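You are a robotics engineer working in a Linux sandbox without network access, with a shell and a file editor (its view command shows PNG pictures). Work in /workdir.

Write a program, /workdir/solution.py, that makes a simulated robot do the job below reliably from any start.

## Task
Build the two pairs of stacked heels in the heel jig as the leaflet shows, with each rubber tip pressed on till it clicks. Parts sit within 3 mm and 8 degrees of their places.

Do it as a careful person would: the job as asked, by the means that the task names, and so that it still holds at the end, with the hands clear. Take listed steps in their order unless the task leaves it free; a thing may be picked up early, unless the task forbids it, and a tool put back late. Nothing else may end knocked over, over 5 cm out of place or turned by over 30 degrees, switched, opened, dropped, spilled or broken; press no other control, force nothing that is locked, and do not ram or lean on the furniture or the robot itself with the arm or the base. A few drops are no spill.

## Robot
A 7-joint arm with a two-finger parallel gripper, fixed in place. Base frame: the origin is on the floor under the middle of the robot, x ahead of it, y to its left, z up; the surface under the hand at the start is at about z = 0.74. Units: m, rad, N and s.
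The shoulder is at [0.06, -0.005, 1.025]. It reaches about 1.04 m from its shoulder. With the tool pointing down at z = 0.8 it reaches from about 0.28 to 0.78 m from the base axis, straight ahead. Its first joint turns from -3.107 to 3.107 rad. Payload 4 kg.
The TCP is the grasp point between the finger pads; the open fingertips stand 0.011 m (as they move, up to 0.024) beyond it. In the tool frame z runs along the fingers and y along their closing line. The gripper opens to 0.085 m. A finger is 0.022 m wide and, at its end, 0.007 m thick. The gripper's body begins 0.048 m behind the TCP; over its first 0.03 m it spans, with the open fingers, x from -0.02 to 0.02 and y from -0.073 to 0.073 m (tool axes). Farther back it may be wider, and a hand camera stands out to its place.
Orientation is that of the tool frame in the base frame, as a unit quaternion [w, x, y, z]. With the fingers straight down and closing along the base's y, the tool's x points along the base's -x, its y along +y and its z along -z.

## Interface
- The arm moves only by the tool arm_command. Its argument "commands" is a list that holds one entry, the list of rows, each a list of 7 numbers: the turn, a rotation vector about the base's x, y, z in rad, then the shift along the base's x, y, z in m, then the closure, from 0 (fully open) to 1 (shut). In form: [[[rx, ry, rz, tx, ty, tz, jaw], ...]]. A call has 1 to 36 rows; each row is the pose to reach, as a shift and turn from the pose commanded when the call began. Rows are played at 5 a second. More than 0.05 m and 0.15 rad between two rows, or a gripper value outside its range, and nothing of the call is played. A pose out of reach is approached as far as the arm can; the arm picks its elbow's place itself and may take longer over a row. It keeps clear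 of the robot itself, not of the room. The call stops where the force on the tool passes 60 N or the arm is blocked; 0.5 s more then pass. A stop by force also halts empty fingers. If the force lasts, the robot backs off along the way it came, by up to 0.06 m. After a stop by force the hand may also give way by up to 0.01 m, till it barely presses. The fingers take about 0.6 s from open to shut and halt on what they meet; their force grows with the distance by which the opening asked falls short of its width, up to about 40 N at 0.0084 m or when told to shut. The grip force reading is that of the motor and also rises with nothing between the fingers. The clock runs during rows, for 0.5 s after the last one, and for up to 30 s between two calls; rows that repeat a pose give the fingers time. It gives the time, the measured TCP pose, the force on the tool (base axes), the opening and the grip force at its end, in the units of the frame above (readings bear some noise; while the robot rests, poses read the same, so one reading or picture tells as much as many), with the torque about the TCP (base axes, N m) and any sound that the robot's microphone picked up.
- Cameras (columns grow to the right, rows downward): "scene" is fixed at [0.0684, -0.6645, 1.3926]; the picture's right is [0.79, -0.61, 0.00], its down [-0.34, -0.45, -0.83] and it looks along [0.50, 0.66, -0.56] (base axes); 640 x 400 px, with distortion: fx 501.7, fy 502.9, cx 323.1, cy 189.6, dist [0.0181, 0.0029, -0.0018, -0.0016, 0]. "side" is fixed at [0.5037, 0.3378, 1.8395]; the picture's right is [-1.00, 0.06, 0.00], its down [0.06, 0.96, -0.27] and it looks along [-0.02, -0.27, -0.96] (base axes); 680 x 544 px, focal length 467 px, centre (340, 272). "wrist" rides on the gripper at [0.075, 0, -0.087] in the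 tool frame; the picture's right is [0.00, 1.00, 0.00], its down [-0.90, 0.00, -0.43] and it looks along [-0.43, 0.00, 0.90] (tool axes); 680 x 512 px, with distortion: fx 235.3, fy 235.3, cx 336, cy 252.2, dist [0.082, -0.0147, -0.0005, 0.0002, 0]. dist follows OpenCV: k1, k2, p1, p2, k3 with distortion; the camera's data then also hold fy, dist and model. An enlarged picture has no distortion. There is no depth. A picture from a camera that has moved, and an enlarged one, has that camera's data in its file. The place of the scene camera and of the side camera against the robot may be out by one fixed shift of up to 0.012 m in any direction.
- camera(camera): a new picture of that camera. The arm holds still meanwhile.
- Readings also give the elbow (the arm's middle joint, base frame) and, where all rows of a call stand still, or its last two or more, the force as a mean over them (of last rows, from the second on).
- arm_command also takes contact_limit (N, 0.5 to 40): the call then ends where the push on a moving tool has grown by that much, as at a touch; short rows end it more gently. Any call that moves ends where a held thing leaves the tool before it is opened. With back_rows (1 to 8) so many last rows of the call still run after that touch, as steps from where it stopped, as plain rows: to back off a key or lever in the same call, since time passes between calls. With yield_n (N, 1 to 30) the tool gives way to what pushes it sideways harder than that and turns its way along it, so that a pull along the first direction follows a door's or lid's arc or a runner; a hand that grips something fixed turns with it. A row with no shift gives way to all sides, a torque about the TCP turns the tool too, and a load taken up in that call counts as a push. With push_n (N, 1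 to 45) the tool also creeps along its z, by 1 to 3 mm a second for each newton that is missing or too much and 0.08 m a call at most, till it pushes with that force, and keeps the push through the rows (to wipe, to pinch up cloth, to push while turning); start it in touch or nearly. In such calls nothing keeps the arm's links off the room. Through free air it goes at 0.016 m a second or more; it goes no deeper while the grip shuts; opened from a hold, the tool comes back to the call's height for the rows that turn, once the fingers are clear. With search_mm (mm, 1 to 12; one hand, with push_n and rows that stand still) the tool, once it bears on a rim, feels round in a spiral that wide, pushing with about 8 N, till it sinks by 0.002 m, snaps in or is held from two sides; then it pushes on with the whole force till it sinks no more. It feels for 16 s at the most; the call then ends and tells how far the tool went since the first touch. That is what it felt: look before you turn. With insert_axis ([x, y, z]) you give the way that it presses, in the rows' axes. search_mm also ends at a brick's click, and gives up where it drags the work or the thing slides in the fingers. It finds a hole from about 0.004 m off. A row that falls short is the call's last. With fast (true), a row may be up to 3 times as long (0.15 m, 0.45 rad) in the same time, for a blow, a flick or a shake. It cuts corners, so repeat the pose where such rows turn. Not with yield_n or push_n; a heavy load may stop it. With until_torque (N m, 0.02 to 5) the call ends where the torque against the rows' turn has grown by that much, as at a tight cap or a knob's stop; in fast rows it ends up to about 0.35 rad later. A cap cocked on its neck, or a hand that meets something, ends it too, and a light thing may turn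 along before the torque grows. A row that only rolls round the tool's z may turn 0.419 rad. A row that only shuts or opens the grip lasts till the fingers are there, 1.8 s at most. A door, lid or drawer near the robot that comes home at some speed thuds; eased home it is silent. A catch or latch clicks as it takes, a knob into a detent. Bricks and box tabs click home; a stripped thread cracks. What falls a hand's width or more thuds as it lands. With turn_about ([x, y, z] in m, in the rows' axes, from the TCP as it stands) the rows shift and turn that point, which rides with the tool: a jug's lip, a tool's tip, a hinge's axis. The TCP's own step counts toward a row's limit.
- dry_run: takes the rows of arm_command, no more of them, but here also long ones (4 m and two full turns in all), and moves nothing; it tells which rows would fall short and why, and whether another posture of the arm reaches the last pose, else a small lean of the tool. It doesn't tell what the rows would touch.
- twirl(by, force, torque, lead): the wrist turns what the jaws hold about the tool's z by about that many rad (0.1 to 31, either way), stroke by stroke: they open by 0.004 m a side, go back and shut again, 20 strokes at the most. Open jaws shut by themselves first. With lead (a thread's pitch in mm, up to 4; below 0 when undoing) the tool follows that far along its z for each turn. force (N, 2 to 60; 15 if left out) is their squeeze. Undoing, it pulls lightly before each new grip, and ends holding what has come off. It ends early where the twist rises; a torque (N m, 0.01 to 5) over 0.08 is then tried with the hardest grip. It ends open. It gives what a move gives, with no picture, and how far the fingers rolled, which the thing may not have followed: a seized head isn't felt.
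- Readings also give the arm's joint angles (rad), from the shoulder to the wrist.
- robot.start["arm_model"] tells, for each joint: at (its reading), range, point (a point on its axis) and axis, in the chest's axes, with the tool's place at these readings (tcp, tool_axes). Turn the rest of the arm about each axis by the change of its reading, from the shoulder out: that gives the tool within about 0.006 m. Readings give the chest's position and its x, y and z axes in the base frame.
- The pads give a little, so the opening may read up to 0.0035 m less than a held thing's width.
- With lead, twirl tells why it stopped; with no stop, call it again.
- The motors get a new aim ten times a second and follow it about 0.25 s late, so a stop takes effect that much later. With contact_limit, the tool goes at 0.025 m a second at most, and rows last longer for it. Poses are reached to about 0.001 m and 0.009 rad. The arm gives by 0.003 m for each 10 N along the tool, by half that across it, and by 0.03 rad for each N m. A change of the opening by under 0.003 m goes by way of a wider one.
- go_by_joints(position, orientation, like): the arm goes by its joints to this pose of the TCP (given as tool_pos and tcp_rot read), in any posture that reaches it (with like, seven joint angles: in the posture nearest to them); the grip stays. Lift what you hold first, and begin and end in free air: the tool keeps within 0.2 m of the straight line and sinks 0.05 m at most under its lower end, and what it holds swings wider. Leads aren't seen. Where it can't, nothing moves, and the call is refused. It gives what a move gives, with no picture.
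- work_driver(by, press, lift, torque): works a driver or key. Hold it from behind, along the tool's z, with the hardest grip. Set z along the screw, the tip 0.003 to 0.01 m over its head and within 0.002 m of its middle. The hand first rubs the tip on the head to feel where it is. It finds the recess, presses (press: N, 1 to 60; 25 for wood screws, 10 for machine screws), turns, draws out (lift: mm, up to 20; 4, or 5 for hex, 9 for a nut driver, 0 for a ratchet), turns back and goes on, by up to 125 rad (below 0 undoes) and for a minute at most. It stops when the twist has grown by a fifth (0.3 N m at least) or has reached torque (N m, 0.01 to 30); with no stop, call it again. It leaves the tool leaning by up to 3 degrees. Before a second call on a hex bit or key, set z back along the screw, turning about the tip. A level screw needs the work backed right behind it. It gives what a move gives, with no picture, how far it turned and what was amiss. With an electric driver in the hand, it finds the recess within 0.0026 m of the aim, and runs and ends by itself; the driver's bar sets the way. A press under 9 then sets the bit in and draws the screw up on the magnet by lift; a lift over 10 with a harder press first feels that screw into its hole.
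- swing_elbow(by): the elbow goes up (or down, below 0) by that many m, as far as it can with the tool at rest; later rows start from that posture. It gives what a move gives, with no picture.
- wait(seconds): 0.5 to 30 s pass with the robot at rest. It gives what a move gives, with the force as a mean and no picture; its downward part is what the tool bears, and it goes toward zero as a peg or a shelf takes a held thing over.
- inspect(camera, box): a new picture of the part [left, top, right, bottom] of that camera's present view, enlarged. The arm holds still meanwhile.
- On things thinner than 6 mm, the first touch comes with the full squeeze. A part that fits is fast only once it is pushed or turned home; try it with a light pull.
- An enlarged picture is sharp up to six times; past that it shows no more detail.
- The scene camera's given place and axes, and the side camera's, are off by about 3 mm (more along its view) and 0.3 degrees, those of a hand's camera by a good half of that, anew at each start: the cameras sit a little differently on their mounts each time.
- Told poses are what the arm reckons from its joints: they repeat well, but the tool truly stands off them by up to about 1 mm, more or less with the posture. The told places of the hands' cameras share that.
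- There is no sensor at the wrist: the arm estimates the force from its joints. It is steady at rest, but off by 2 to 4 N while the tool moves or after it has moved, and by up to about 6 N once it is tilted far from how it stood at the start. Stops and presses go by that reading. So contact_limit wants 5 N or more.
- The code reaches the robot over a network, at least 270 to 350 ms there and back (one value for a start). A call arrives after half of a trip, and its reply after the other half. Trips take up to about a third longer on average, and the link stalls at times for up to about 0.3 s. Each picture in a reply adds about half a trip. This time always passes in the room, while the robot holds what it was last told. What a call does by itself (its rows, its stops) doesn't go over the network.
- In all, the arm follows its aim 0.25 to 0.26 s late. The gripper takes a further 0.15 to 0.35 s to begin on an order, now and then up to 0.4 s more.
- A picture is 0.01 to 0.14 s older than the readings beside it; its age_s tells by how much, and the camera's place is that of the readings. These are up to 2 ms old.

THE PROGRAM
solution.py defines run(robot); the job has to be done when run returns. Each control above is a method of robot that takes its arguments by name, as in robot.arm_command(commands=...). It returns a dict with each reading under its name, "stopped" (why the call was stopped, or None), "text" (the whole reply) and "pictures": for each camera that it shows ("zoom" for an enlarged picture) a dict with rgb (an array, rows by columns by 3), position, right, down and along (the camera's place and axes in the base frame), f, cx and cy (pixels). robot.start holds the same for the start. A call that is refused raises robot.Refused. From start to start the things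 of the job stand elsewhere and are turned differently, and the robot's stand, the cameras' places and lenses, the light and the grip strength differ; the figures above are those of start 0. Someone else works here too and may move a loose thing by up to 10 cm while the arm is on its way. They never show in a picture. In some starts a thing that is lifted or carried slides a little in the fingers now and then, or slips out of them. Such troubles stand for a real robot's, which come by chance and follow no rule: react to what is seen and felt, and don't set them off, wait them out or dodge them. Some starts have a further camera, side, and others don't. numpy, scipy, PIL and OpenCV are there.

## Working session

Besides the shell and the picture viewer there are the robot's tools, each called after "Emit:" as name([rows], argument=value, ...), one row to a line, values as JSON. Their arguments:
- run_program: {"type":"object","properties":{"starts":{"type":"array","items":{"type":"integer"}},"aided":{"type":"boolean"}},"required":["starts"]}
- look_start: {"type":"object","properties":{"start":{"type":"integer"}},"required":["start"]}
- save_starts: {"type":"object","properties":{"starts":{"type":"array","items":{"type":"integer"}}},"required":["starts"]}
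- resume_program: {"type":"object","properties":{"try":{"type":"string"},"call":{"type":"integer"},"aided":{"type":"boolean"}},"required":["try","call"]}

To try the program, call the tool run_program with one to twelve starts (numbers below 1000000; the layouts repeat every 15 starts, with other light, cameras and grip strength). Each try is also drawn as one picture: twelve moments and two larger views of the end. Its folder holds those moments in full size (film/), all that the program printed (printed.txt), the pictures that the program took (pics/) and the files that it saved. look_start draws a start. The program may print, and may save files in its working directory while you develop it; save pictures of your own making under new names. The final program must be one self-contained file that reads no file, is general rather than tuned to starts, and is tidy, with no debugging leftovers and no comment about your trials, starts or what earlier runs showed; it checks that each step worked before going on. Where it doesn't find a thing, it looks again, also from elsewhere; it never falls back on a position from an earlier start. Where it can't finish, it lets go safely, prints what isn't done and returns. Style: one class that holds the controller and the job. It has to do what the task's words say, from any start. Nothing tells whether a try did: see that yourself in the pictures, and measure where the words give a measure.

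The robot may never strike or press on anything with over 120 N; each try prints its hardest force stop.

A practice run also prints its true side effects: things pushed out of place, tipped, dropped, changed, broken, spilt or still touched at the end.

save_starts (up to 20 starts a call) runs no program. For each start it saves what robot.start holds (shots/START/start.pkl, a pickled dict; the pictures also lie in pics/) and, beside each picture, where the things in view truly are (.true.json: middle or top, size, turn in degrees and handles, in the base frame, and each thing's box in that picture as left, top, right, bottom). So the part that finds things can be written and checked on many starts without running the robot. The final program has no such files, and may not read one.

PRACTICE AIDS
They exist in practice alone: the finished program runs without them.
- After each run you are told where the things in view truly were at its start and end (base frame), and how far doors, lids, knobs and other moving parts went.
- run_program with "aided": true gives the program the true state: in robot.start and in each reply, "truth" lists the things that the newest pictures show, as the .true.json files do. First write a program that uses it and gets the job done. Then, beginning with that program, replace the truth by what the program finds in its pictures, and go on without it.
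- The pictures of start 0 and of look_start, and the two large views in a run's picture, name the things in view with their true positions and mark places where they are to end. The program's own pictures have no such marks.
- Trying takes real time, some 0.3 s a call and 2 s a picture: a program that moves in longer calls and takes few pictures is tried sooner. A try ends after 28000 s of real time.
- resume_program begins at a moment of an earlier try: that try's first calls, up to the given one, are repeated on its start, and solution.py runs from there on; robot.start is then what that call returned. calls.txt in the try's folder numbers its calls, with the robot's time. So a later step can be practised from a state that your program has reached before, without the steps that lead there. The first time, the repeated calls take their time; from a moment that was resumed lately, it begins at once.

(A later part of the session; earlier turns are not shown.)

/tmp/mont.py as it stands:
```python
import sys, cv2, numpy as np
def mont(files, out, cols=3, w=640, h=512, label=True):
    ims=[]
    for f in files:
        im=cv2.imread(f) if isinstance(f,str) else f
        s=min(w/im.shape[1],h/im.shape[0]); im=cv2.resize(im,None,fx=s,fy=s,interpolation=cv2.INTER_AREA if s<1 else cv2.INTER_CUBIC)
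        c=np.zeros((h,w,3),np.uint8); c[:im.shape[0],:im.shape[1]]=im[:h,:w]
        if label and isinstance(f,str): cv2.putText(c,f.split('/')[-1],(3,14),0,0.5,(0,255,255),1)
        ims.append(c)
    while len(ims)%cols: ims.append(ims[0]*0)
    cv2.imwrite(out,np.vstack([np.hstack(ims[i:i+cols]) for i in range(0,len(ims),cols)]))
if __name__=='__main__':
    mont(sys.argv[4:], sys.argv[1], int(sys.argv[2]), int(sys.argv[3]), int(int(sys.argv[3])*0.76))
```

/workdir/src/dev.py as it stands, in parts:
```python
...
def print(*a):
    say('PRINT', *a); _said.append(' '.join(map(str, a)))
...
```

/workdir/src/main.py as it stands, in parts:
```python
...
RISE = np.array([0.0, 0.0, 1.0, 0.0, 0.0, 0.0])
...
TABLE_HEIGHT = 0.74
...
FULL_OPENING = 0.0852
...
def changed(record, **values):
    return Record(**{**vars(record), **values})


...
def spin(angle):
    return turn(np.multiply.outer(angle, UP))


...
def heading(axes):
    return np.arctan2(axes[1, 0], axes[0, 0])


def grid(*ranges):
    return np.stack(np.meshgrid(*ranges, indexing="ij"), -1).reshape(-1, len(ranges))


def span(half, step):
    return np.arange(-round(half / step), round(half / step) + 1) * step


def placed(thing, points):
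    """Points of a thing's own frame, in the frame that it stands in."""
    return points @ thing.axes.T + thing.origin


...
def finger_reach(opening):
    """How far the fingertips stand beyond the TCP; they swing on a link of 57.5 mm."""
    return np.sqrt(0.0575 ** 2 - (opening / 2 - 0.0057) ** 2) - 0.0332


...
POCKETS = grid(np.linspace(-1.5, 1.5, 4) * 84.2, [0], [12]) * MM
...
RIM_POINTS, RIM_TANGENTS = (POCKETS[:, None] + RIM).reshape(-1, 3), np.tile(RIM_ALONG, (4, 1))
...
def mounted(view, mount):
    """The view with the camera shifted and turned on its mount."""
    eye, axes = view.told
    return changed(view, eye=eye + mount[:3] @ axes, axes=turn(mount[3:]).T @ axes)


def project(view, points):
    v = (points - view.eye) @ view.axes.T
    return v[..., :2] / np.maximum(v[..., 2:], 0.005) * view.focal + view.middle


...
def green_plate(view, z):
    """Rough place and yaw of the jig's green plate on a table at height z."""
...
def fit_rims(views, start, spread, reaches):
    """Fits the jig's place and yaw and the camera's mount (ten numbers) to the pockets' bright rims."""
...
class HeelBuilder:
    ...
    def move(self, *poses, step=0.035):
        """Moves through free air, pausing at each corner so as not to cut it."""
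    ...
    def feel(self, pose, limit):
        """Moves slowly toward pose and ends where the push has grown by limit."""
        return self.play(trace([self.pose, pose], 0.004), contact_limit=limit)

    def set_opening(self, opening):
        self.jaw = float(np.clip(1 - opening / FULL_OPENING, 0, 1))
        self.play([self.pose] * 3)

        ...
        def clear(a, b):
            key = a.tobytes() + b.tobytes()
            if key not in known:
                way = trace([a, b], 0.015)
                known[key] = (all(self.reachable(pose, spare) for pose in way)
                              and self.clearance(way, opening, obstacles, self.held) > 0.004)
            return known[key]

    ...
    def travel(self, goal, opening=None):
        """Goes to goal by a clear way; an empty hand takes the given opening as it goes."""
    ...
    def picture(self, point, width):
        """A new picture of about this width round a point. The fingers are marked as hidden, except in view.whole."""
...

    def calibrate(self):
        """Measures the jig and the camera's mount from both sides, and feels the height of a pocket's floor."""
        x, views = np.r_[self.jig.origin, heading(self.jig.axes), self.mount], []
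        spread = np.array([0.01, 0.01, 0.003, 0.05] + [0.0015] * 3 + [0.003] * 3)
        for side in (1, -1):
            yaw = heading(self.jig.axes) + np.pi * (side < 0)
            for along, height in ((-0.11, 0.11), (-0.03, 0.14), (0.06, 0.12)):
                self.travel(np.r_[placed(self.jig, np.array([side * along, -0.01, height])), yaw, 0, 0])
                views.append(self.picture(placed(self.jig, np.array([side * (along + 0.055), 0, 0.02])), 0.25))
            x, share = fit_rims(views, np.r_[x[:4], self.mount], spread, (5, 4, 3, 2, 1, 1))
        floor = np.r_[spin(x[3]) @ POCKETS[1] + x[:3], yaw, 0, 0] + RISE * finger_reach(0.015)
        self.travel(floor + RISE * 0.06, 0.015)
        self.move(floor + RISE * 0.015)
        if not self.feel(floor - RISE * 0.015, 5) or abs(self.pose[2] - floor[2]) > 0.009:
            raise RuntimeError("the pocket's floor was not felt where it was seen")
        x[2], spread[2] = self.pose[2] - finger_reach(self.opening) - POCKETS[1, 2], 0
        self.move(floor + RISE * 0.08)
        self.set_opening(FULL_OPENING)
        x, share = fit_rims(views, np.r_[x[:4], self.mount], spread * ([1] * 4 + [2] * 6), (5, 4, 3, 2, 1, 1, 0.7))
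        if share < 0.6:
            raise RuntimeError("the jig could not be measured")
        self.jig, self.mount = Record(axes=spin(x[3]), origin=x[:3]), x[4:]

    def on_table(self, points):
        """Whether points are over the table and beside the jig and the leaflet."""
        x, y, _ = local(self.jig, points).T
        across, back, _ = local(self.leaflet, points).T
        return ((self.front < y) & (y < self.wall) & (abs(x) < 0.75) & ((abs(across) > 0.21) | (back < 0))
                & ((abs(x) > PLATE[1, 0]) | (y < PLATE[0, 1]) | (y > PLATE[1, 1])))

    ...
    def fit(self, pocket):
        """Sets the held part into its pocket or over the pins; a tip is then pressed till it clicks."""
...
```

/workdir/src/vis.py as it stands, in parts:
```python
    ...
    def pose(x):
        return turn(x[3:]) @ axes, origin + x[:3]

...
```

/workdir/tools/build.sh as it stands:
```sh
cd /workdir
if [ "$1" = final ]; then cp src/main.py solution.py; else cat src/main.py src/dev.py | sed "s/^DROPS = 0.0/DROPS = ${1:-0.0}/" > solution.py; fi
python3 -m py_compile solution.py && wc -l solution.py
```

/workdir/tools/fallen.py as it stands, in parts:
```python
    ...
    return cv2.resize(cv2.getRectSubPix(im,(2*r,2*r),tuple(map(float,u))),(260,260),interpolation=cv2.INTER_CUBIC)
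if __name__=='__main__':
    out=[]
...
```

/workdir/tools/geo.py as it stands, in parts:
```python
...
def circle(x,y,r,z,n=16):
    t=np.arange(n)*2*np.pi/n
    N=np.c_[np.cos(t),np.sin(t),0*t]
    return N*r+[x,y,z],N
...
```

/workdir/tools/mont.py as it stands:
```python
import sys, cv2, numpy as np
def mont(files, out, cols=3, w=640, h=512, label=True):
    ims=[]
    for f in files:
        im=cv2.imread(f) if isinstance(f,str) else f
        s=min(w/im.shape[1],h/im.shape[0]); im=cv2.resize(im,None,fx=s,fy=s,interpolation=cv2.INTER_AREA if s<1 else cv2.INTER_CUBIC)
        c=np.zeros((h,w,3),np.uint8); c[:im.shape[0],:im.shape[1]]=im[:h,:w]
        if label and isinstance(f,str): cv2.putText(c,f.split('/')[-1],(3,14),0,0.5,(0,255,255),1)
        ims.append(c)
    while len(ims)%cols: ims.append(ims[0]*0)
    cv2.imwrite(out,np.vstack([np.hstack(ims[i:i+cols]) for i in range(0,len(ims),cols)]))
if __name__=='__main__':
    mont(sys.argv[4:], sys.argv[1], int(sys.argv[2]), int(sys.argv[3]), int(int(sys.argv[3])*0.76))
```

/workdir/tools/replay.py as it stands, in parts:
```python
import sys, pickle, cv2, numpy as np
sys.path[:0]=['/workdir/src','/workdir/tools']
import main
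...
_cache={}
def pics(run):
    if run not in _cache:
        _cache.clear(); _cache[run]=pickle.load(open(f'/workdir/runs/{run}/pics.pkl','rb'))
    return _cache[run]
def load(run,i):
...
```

```bash
mkdir -p /workdir/calib && cd /workdir && cat > tools/calib_extract.py <<'E'
import sys, glob, re, os; sys.path[:0]=['/workdir/tools']
from replay import *
last={}
for f in sorted(glob.glob('/workdir/runs/*/pics.pkl')):
    run=f.split('/')[-2]; n=int(run.split('_')[0]); s=run.split('start')[1]
    if n>=9: last[s]=run
for s,run in last.items():
    P=pics(run)
    if len(P)<8 or P[0]['where'][-1]!='find_jig' or [e['where'][-1] for e in P[1:7]]!=['calibrate']*6: print('skip',run,[e['where'][-1] for e in P[:7]]); continue
    os.makedirs(f'/workdir/runs/c_{s}',exist_ok=True)
    pickle.dump(P[:8],open(f'/workdir/calib/{s}.pkl','wb')); os.rmdir(f'/workdir/runs/c_{s}')
print(len(os.listdir('/workdir/calib')))
E
OMP_NUM_THREADS=1 python3 tools/calib_extract.py
cat > tools/calib_test.py <<'E'
import sys, glob; sys.path[:0]=['/workdir/tools']
import replay
from replay import *
def get(s):
    replay._cache.clear(); replay._cache['x']=pickle.load(open(f'/workdir/calib/{s}.pkl','rb'))
    views=[load('x',i)[1] for i in range(7)]
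    b=load('x',7)[0]
    return views,np.r_[b.jig.origin,heading(b.jig.axes),b.mount]
def shifted(v,m):
    w=mounted(v,m); return mounted(changed(v,told=(w.eye,w.axes)),np.zeros(6))
SP=np.array([0.01,0.01,0.003,0.05]+[0.0015]*3+[0.003]*3)
def first(v):
    for z in TABLE_HEIGHT+np.array([0,0.02,-0.02,0.04,-0.04]):
        x,sh=fit_rims([v],np.r_[green_plate(v,z),np.zeros(6)],[0.01,0.01,0.005,0.05]+[0]*6,(6,4,3,2))
        if sh>0.62: return x,sh
    return None,0
def old(views,x,z):
    sp=SP.copy()
    x,a=fit_rims(views[:3],np.r_[x[:4],np.zeros(6)],sp,(5,4,3,2,1,1))
    x,b=fit_rims(views,np.r_[x[:4],np.zeros(6)],sp,(5,4,3,2,1,1))
    dz=x[2]-z; x[2]=z; sp[2]=0
    x,c=fit_rims(views,np.r_[x[:4],np.zeros(6)],sp*([1]*4+[2]*6),(5,4,3,2,1,1,0.7))
    return x,c,dz
def wide(views,x,z,R=(12,10,8,6,4,3,2,1)):
    sp=SP*([1]*4+[2]*6); sp[3]=0.01
    x,b=fit_rims(views,np.r_[x[:4],np.zeros(6)],sp,R)
    dz=x[2]-z; x[2]=z; sp[2]=0
    x,c=fit_rims(views,np.r_[x[:4],np.zeros(6)],sp,R+(1,0.7))
    return x,c,dz
if __name__=='__main__':
    methods=sys.argv[1].split(','); k=float(sys.argv[2]); N=int(sys.argv[3]); part=int(sys.argv[4])
    bad={m:0 for m in methods}; n=0
    for s in sorted(int(f.split('/')[-1][:-4]) for f in glob.glob('/workdir/calib/*.pkl'))[part::2]:
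        views,ref=get(s); rng=np.random.default_rng(s)
        x0,sh0=first(views[0]); ref,c,dz=wide(views[1:],x0,ref[2])
        out=f'{s} ref {c:.2f} dz {dz*1000:.1f} {(ref[4:]*1000).round(1)}'
        for t in range(N):
            e=rng.normal(0,1,6)*k*([0.0016]*3+[0.0035]*3)
            vs=[shifted(v,ref[4:]-e) for v in views]
            x0,sh0=first(vs[0]); n+=1
            if x0 is None: out+=' | nofirst'; continue
            out+=' |'
            for m in methods:
                x,c,dz=globals()[m](vs[1:],x0.copy(),ref[2])
                err=np.linalg.norm((x-ref)[:2])*1000
                ok=err<0.7 and abs(dz)<0.009; bad[m]+=not ok
                out+=f' {c:.2f}' if ok else f' {m}:BAD({c:.2f},{err:.1f},{dz*1000:.0f})'
        print(out,flush=True)
    print(bad,n)
E
(OMP_NUM_THREADS=1 timeout 560 python3 tools/calib_test.py old,wide 1.5 4 0 > /tmp/c0.txt 2>&1 &  OMP_NUM_THREADS=1 timeout 560 python3 tools/calib_test.py old,wide 1.5 4 1 > /tmp/c1.txt 2>&1; wait); cat /tmp/c0.txt /tmp/c1.txt
```

```text
skip 009_start13 ['picture', 'picture', 'picture', 'picture', 'picture', 'picture', 'picture']
39
0 ref 0.99 dz -3.4 [ 0.3  1.3 -0.7 -0.3 -0.6 -1.7] | 0.99 0.99 | old:BAD(0.40,4.4,-4) 0.99 | 0.99 0.99 | 0.99 0.99
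2 ref 0.94 dz -3.3 [ 0.6 -0.1 -0.6  2.5  2.2 -6.9] | old:BAD(0.68,3.2,-2) 0.94 | old:BAD(0.65,3.1,-1) 0.94 | 0.94 0.94 | 0.94 0.94
4 ref 0.94 dz 0.4 [-0.3  1.1 -2.  -1.5  2.8  1.3] | 0.93 0.94 | 0.93 0.94 | 0.93 0.93 | 0.94 0.94
6 ref 0.94 dz 4.1 [ 1.8 -0.1  1.8 -0.3 -2.8  0.3] | old:BAD(0.69,3.0,-8) 0.94 | old:BAD(0.66,3.2,-1) 0.94 | 0.94 0.94 | old:BAD(0.34,6.7,-4) 0.94
8 ref 0.96 dz -1.2 [ 0.3  1.4 -0.7  1.8  1.2  0.1] | old:BAD(0.20,15.1,11) 0.96 | 0.96 0.96 | old:BAD(0.65,3.1,-4) 0.96 | 0.96 0.96
10 ref 0.97 dz 6.1 [-0.4  1.2  2.4  1.5  3.   0.2] | 0.97 0.97 | old:BAD(0.64,3.1,1) 0.97 | 0.97 0.97 | 0.97 0.97
12 ref 0.92 dz -3.7 [ 1.7  0.1 -0.2 -1.4 -2.1 -4.6] | old:BAD(0.62,3.2,-1) 0.91 | old:BAD(0.60,3.7,0) 0.91 | old:BAD(0.60,3.8,-3) 0.91 | 0.92 0.92
15 ref 1.00 dz -3.5 [ 1.9 -0.6 -3.3  3.2  0.2  0.3] | old:BAD(0.67,3.5,1) 1.00 | old:BAD(0.67,3.5,-3) 1.00 | 1.00 1.00 | 1.00 1.00
22 ref 0.76 dz 1.8 [-1.  -1.4 -2.   0.7  1.  -2.3] | 0.76 0.76 | old:BAD(0.37,4.4,-3) 0.76 | old:BAD(0.38,4.4,2) 0.77 | 0.76 0.76
26 ref 0.91 dz 5.4 [-1.5 -1.  -1.1 -1.9  5.9  3.2] | old:BAD(0.24,3.3,-0) wide:BAD(0.91,0.0,9) | 0.91 0.91 | old:BAD(0.69,2.9,-2) 0.91 | 0.91 0.91
30 ref 0.94 dz -2.6 [-0.5  0.8 -1.   0.7  3.1  2.6] | old:BAD(0.67,2.9,-4) 0.94 | 0.94 0.94 | old:BAD(0.66,2.9,-0) 0.93 | 0.93 0.93
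32 ref 0.94 dz 1.1 [ 3.4  0.4 -1.4  0.9 -6.6 -4.3] | 0.95 0.95 | old:BAD(0.65,3.5,-5) 0.95 | old:BAD(0.35,4.7,-4) 0.95 | 0.95 0.95
34 ref 0.95 dz 1.0 [ 0.   0.7  1.6 -3.2  6.9  1.3] | 0.95 0.95 | 0.95 0.95 | 0.95 0.95 | 0.95 0.95
36 ref 0.99 dz -3.0 [ 0.8 -1.  -2.4 -1.6 -1.   0.1] | 0.99 0.99 | 0.99 0.99 | 0.99 0.99 | 0.99 0.99
38 ref 0.97 dz 0.6 [-1.3  0.1  0.7  2.1  0.1 -1.3] | old:BAD(0.33,7.4,-1) 0.97 | 0.96 0.96 | 0.97 0.97 | 0.97 0.97
40 ref 0.96 dz 4.0 [ 0.1 -0.6  0.2  0.  -6.1  1.9] | old:BAD(0.96,0.0,-13) 0.96 | old:BAD(0.63,3.2,-4) 0.96 | 0.96 0.96 | 0.96 0.96
42 ref 0.88 dz 1.0 [ 0.5 -0.9 -2.3 -0.4 -5.2 -3.6] | 0.88 0.88 | 0.88 0.88 | old:BAD(0.63,3.2,0) 0.88 | old:BAD(0.62,2.9,-2) 0.88
44 ref 0.97 dz 4.1 [ 0.8  0.1  0.5 -3.8 -3.4  0.5] | old:BAD(0.68,3.5,2) 0.97 | 0.97 0.97 | 0.97 0.97 | old:BAD(0.67,3.1,1) 0.97
48 ref 0.89 dz -1.9 [ 0.6 -0.9 -1.2  1.1  0.5 -0.2] | 0.88 0.89 | 0.89 0.89 | 0.89 0.89 | 0.89 0.89
50 ref 0.92 dz -2.0 [ 1.7  0.7 -5.2 -1.6  0.9 -1.3] | old:BAD(0.69,3.0,2) 0.92 | 0.92 0.92 | 0.92 0.92 | 0.92 0.92
{'old': 30, 'wide': 1} 80
1 ref 0.93 dz 4.0 [ 1.2 -0.1  1.4  0.7 -3.9 -2.6] | old:BAD(0.63,3.1,-0) 0.93 | 0.92 0.92 | 0.92 0.92 | 0.93 0.92
3 ref 0.97 dz -4.0 [ 0.9 -2.6 -3.2 -1.9 -3.2 -2.8] | old:BAD(0.34,6.0,2) 0.97 | old:BAD(0.64,3.9,-1) 0.97 | 0.97 0.97 | 0.97 0.97
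5 ref 0.95 dz 0.1 [-0.2 -1.6 -0.5 -3.9  3.2  0.3] | 0.95 0.95 | 0.95 0.95 | old:BAD(0.39,4.4,-2) 0.94 | 0.94 0.94
7 ref 0.98 dz 3.7 [-1.6 -1.6  1.9 -0.8 -2.7 -0.2] | 0.98 0.98 | old:BAD(0.65,3.4,-2) 0.98 | 0.98 0.98 | old:BAD(0.35,3.2,-3) 0.98
9 ref 0.93 dz -0.5 [ 1.9 -0.8 -0.7  1.1 -6.2  0.9] | 0.93 0.93 | 0.93 0.93 | old:BAD(0.37,0.8,-4) 0.93 | old:BAD(0.63,3.1,-2) 0.93
11 ref 0.89 dz 2.2 [-3.3  0.2  1.1 -0.3  8.   1.3] | old:BAD(0.59,3.3,-0) 0.90 | old:BAD(0.60,3.2,2) 0.89 | 0.89 0.89 | old:BAD(0.44,6.2,-4) 0.89
14 ref 0.99 dz 0.6 [ 1.1 -0.1  3.8 -1.7  1.2 -1.3] | 0.99 0.99 | old:BAD(0.68,3.2,1) 0.99 | old:BAD(0.37,6.7,-0) 0.99 | old:BAD(0.64,4.1,2) 0.99
18 ref 1.00 dz 1.2 [-1.5 -1.1  0.9 -0.5 -2.5  1.8] | 1.00 1.00 | 1.00 1.00 | 1.00 1.00 | 1.00 1.00
24 ref 0.98 dz 2.3 [-1.5 -0.1 -1.4 -0.1  7.  -1.9] | old:BAD(0.74,3.0,-3) 0.98 | 0.98 0.98 | 0.98 0.98 | 0.98 0.98
27 ref 0.89 dz 2.1 [ 0.1 -1.4 -2.3  3.1  4.9 -0.9] | old:BAD(0.37,4.4,-0) 0.88 | old:BAD(0.62,3.0,-3) 0.89 | old:BAD(0.62,2.9,1) 0.88 | 0.89 0.88
31 ref 0.96 dz 1.7 [ 0.1  1.   0.7  3.1 -9.2 -1.3] | 0.96 0.96 | old:BAD(0.39,4.2,2) 0.96 | old:BAD(0.69,2.9,0) 0.96 | 0.96 0.96
33 ref 0.95 dz 1.7 [-0.2 -1.3  0.1  2.1 -5.1  1.9] | 0.95 0.95 | old:BAD(0.62,3.1,4) 0.95 | 0.95 0.95 | 0.95 0.95
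35 ref 0.88 dz -2.2 [-0.1  1.4 -1.6  0.1 -1.4 -1.1] | old:BAD(0.62,3.0,2) 0.88 | old:BAD(0.60,4.1,1) 0.88 | old:BAD(0.65,2.9,1) 0.88 | 0.88 0.88
37 ref 0.96 dz -1.4 [ 2.6  0.1  1.1  0.9 -4.4  0.4] | old:BAD(0.67,3.0,-3) 0.96 | old:BAD(0.17,14.7,11) 0.96 | 0.96 0.96 | 0.96 0.96
39 ref 0.92 dz 4.9 [-1.  -0.1  2.3 -1.3 -0.3 -1.9] | 0.92 0.92 | old:BAD(0.62,3.3,-3) 0.92 | 0.92 0.92 | 0.92 0.92
41 ref 0.90 dz -0.2 [-0.5 -0.9 -0.7  0.3  5.   1.2] | old:BAD(0.60,3.7,-1) 0.90 | 0.90 0.90 | old:BAD(0.29,4.9,-1) 0.90 | 0.90 0.90
43 ref 0.98 dz 1.8 [-0.7  2.6  3.4 -0.  -2.6 -1.4] | 0.98 0.98 | 0.98 0.98 | 0.98 0.98 | 0.99 0.98
46 ref 1.00 dz -0.9 [ 0.   1.3  1.5  0.6  4.1 -0.6] | 1.00 1.00 | 1.00 1.00 | old:BAD(0.64,3.7,1) 1.00 | old:BAD(0.64,3.2,-1) 1.00
49 ref 0.99 dz 0.7 [-1.5  0.7 -1.   2.3  1.6  2.2] | old:BAD(0.40,4.1,-1) 0.99 | 0.99 0.99 | old:BAD(0.40,4.1,1) 0.99 | old:BAD(0.67,3.0,3) 0.99
{'old': 34, 'wide': 0} 76
```

```bash
cd /workdir && python3 - <<'E'
s=open('src/main.py').read()
a=s.index('    def calibrate(self):'); b=s.index('    def on_table(self, points):')
new='''    def calibrate(self):
        """Measures the jig and the camera's mount from both sides, and feels the height of a pocket's floor."""
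        views = []
        for side in (1, -1):
            yaw = heading(self.jig.axes) + np.pi * (side < 0)
            for along, height in ((-0.11, 0.11), (-0.03, 0.14), (0.06, 0.12)):
                self.travel(np.r_[placed(self.jig, np.array([side * along, -0.01, height])), yaw, 0, 0])
                views.append(self.picture(placed(self.jig, np.array([side * (along + 0.055), 0, 0.02])), 0.25))
        spread = np.array([0.01, 0.01, 0.003, 0.01] + [0.003] * 3 + [0.006] * 3)
        reaches = (12, 10, 8, 6, 4, 3, 2, 1, 1, 0.7)
        x, _ = fit_rims(views, np.r_[self.jig.origin, heading(self.jig.axes), self.mount], spread, reaches)
        floor = np.r_[spin(x[3]) @ POCKETS[1] + x[:3], yaw, 0, 0] + RISE * finger_reach(0.015)
        self.travel(floor + RISE * 0.06, 0.015)
        self.move(floor + RISE * 0.022)
        if not self.feel(floor - RISE * 0.022, 5) or abs(self.pose[2] - floor[2]) > 0.016:
            raise RuntimeError("the pocket's floor was not felt where it was seen")
        x[2], spread[2] = self.pose[2] - finger_reach(self.opening) - POCKETS[1, 2], 0
        self.move(floor + RISE * 0.08)
        self.set_opening(FULL_OPENING)
        x, share = fit_rims(views, np.r_[x[:4], self.mount], spread, reaches)
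        if share < 0.6:
            raise RuntimeError("the jig could not be measured")
        self.jig, self.mount = Record(axes=spin(x[3]), origin=x[:3]), x[4:]

'''
open('src/main.py','w').write(s[:a]+new+s[b:])
t=open('tools/calib_test.py').read().replace('abs(dz)<0.009','abs(dz)<0.016')
open('tools/calib_test.py','w').write(t)
E
(OMP_NUM_THREADS=1 timeout 560 python3 tools/calib_test.py wide 2.3 6 0 > /tmp/c0.txt 2>&1 &  OMP_NUM_THREADS=1 timeout 560 python3 tools/calib_test.py wide 2.3 6 1 > /tmp/c1.txt 2>&1; wait); grep -h "BAD\|nofirst\|wide'" /tmp/c0.txt /tmp/c1.txt
cat > /tmp/j3.py <<'E'
import sys; sys.path[:0]=['/workdir/tools']
from calib_test import *
views,ref=get(22)
ims=[]
for i in range(1,7):
    b,v,im,e=load('x',i); v=mounted(v,ref[4:])
    x,sh=fit_rims([v],ref,[0]*10,(0.7,)); print(i,sh)
    for u in project(v,RIM_POINTS@spin(ref[3]).T+ref[:3]): cv2.circle(im,tuple((u*16).round().astype(int)),20,(0,0,255),-1,cv2.LINE_AA,4)
    ims.append(cv2.resize(im,(600,450)))
cv2.imwrite('/tmp/j1.png',np.vstack([np.hstack(ims[:3]),np.hstack(ims[3:])]))
E
OMP_NUM_THREADS=1 python3 /tmp/j3.py
```

```text
2 ref 0.94 dz -3.3 [ 0.6 -0.1 -0.6  2.5  2.2 -6.9] | 0.94 | 0.95 | 0.94 | 0.94 | wide:BAD(0.67,11.3,7) | 0.94
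8 ref 0.96 dz -1.2 [ 0.3  1.4 -0.7  1.8  1.2  0.1] | wide:BAD(0.63,11.2,-2) | 0.96 | 0.96 | 0.96 | 0.95 | 0.96
26 ref 0.91 dz 5.4 [-1.5 -1.  -1.1 -1.9  5.9  3.2] | wide:BAD(0.58,11.3,10) | 0.91 | 0.91 | 0.91 | 0.91 | 0.91
32 ref 0.94 dz 1.1 [ 3.4  0.4 -1.4  0.9 -6.6 -4.3] | 0.95 | 0.95 | 0.94 | 0.95 | 0.95 | wide:BAD(0.65,3.1,6)
50 ref 0.92 dz -2.0 [ 1.7  0.7 -5.2 -1.6  0.9 -1.3] | 0.92 | 0.92 | 0.92 | wide:BAD(0.60,5.2,2) | 0.92 | 0.92
{'wide': 5} 120
1 ref 0.93 dz 4.0 [ 1.2 -0.1  1.4  0.7 -3.9 -2.6] | 0.93 | 0.92 | 0.92 | 0.92 | 0.93 | wide:BAD(0.62,11.2,1)
7 ref 0.98 dz 3.7 [-1.6 -1.6  1.9 -0.8 -2.7 -0.2] | 0.97 | 0.98 | 0.98 | wide:BAD(0.63,11.2,-5) | 0.98 | 0.98
37 ref 0.96 dz -1.4 [ 2.6  0.1  1.1  0.9 -4.4  0.4] | 0.96 | wide:BAD(0.15,20.9,7) | 0.96 | 0.96 | 0.96 | 0.96
46 ref 1.00 dz -0.9 [ 0.   1.3  1.5  0.6  4.1 -0.6] | 1.00 | 1.00 | 1.00 | 1.00 | wide:BAD(0.66,11.2,-0) | 1.00
49 ref 0.99 dz 0.7 [-1.5  0.7 -1.   2.3  1.6  2.2] | 0.99 | 0.99 | 0.99 | 0.99 | wide:BAD(0.67,11.2,8) | 0.99
{'wide': 5} 114
1 0.4228711850715406
2 0.9965447478824192
3 0.7776956282010893
4 0.6132695108953149
5 0.996466111474567
6 0.8413420452011956
```

View /tmp/j1.png

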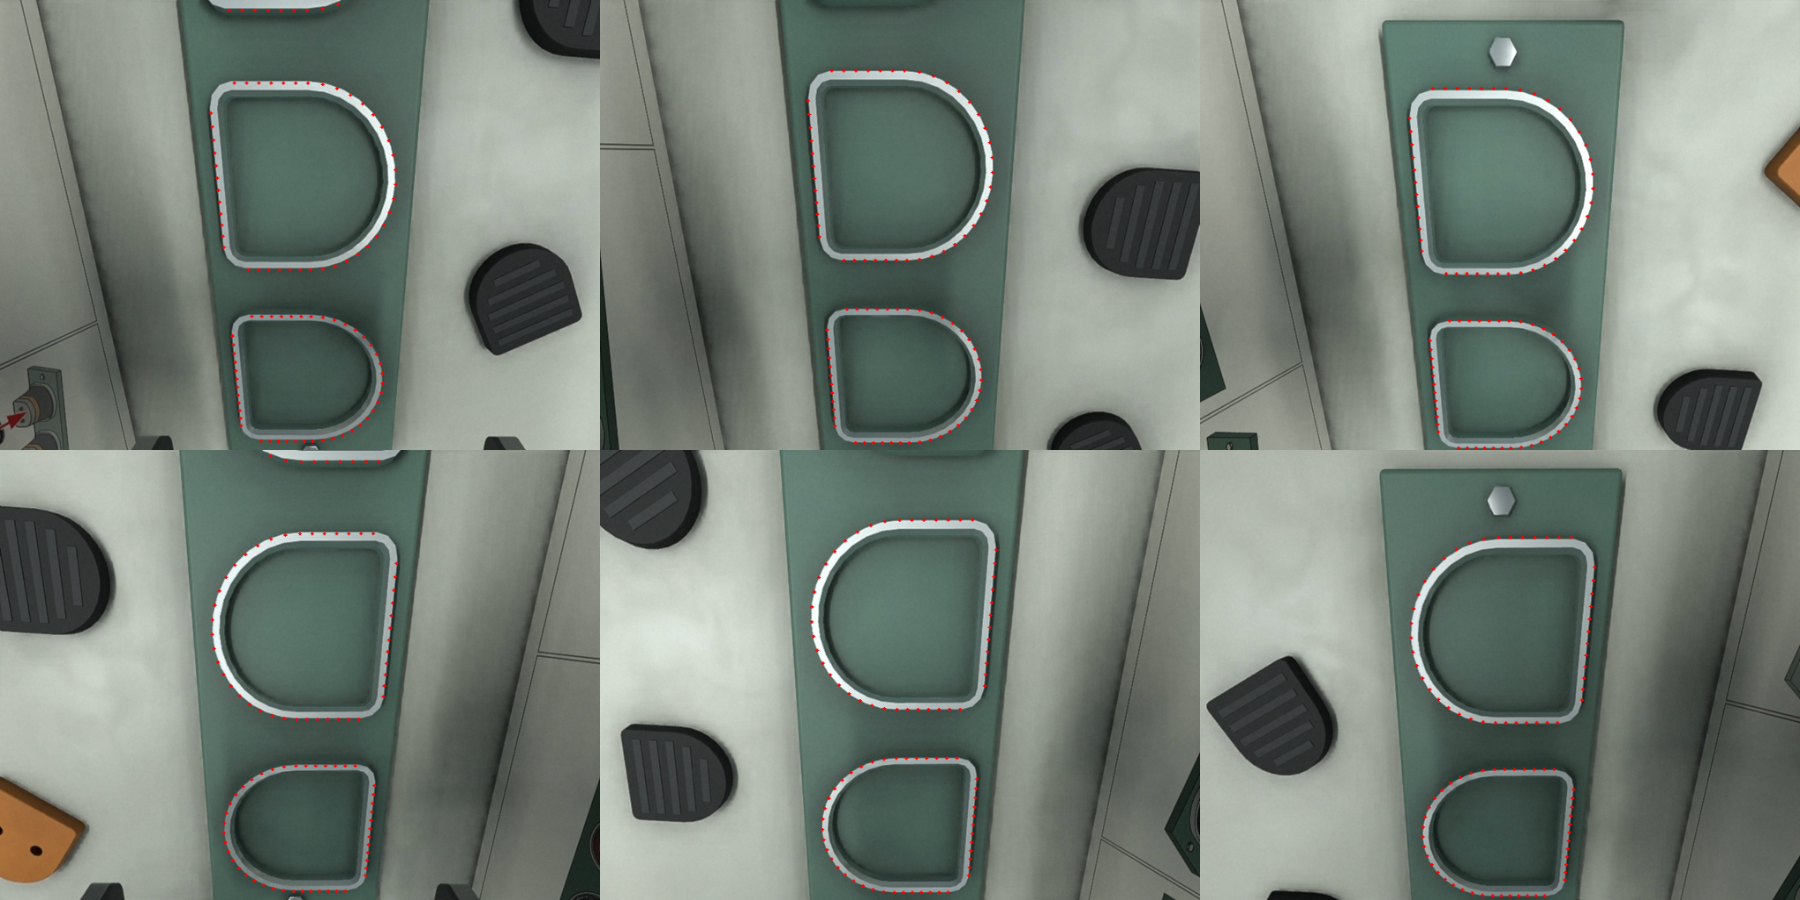

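```bash
cd /workdir && python3 - <<'E'
s=open('src/main.py').read()
old='''        x, _ = fit_rims(views, np.r_[self.jig.origin, heading(self.jig.axes), self.mount], spread, reaches)
'''
new='''        origins = self.jig.origin + grid(span(0.007, 0.007), span(0.007, 0.007), [0])
        x, _ = max((fit_rims(views, np.r_[origin, heading(self.jig.axes), self.mount], spread, reaches)
                    for origin in origins), key=lambda fit: fit[1])
'''
assert old in s
open('src/main.py','w').write(s.replace(old,new))
t=open('tools/calib_test.py').read()
t=t.replace("if __name__","""def multi(views,x,z,R=(12,10,8,6,4,3,2,1,1,0.7)):
    sp=SP*([1]*4+[2]*6); sp[3]=0.01
    x,b=max((fit_rims(views,np.r_[o,x[3],np.zeros(6)],sp,R) for o in x[:3]+grid(span(0.007,0.007),span(0.007,0.007),[0])),key=lambda f:f[1])
    dz=x[2]-z; x[2]=z; sp[2]=0
    x,c=fit_rims(views,np.r_[x[:4],np.zeros(6)],sp,R)
    return x,c,dz
if __name__""")
open('tools/calib_test.py','w').write(t)
E
time (OMP_NUM_THREADS=1 timeout 570 python3 tools/calib_test.py multi 2.3 6 0 > /tmp/c0.txt 2>&1 &  OMP_NUM_THREADS=1 timeout 570 python3 tools/calib_test.py multi 2.3 6 1 > /tmp/c1.txt 2>&1; wait); grep -h "BAD\|nofirst\|multi'" /tmp/c0.txt /tmp/c1.txt; wc -l /tmp/c0.txt /tmp/c1.txt
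```

```text
{'multi': 0} 120
37 ref 0.96 dz -1.4 [ 2.6  0.1  1.1  0.9 -4.4  0.4] | 0.96 | multi:BAD(0.65,11.3,1) | 0.96 | 0.96 | 0.96 | 0.96
{'multi': 1} 114
  21 /tmp/c0.txt
  20 /tmp/c1.txt
  41 total
real	3m25.389s
user	6m38.933s
sys	0m0.698s
```

```bash
cd /workdir && cp src/main.py src/main_v7.py && awk 'length>120' src/main.py; sh tools/build.sh; tail -3 solution.py; grep -n "^DROPS" solution.py; df -h /workdir | tail -1
```

```text
1355 solution.py
        say('END t', spy.t, 'calls', spy.n)
        _print('stacks', [len(s) for s in job.stacks], 'drops', spy.drops, 'said', len(_said), _said[-1][:50] if _said else '')
        pickle.dump(_pics, open('pics.pkl', 'wb'))
1235:DROPS = 0.0
/dev/vda        252G  5.4G   76G   7% /
```

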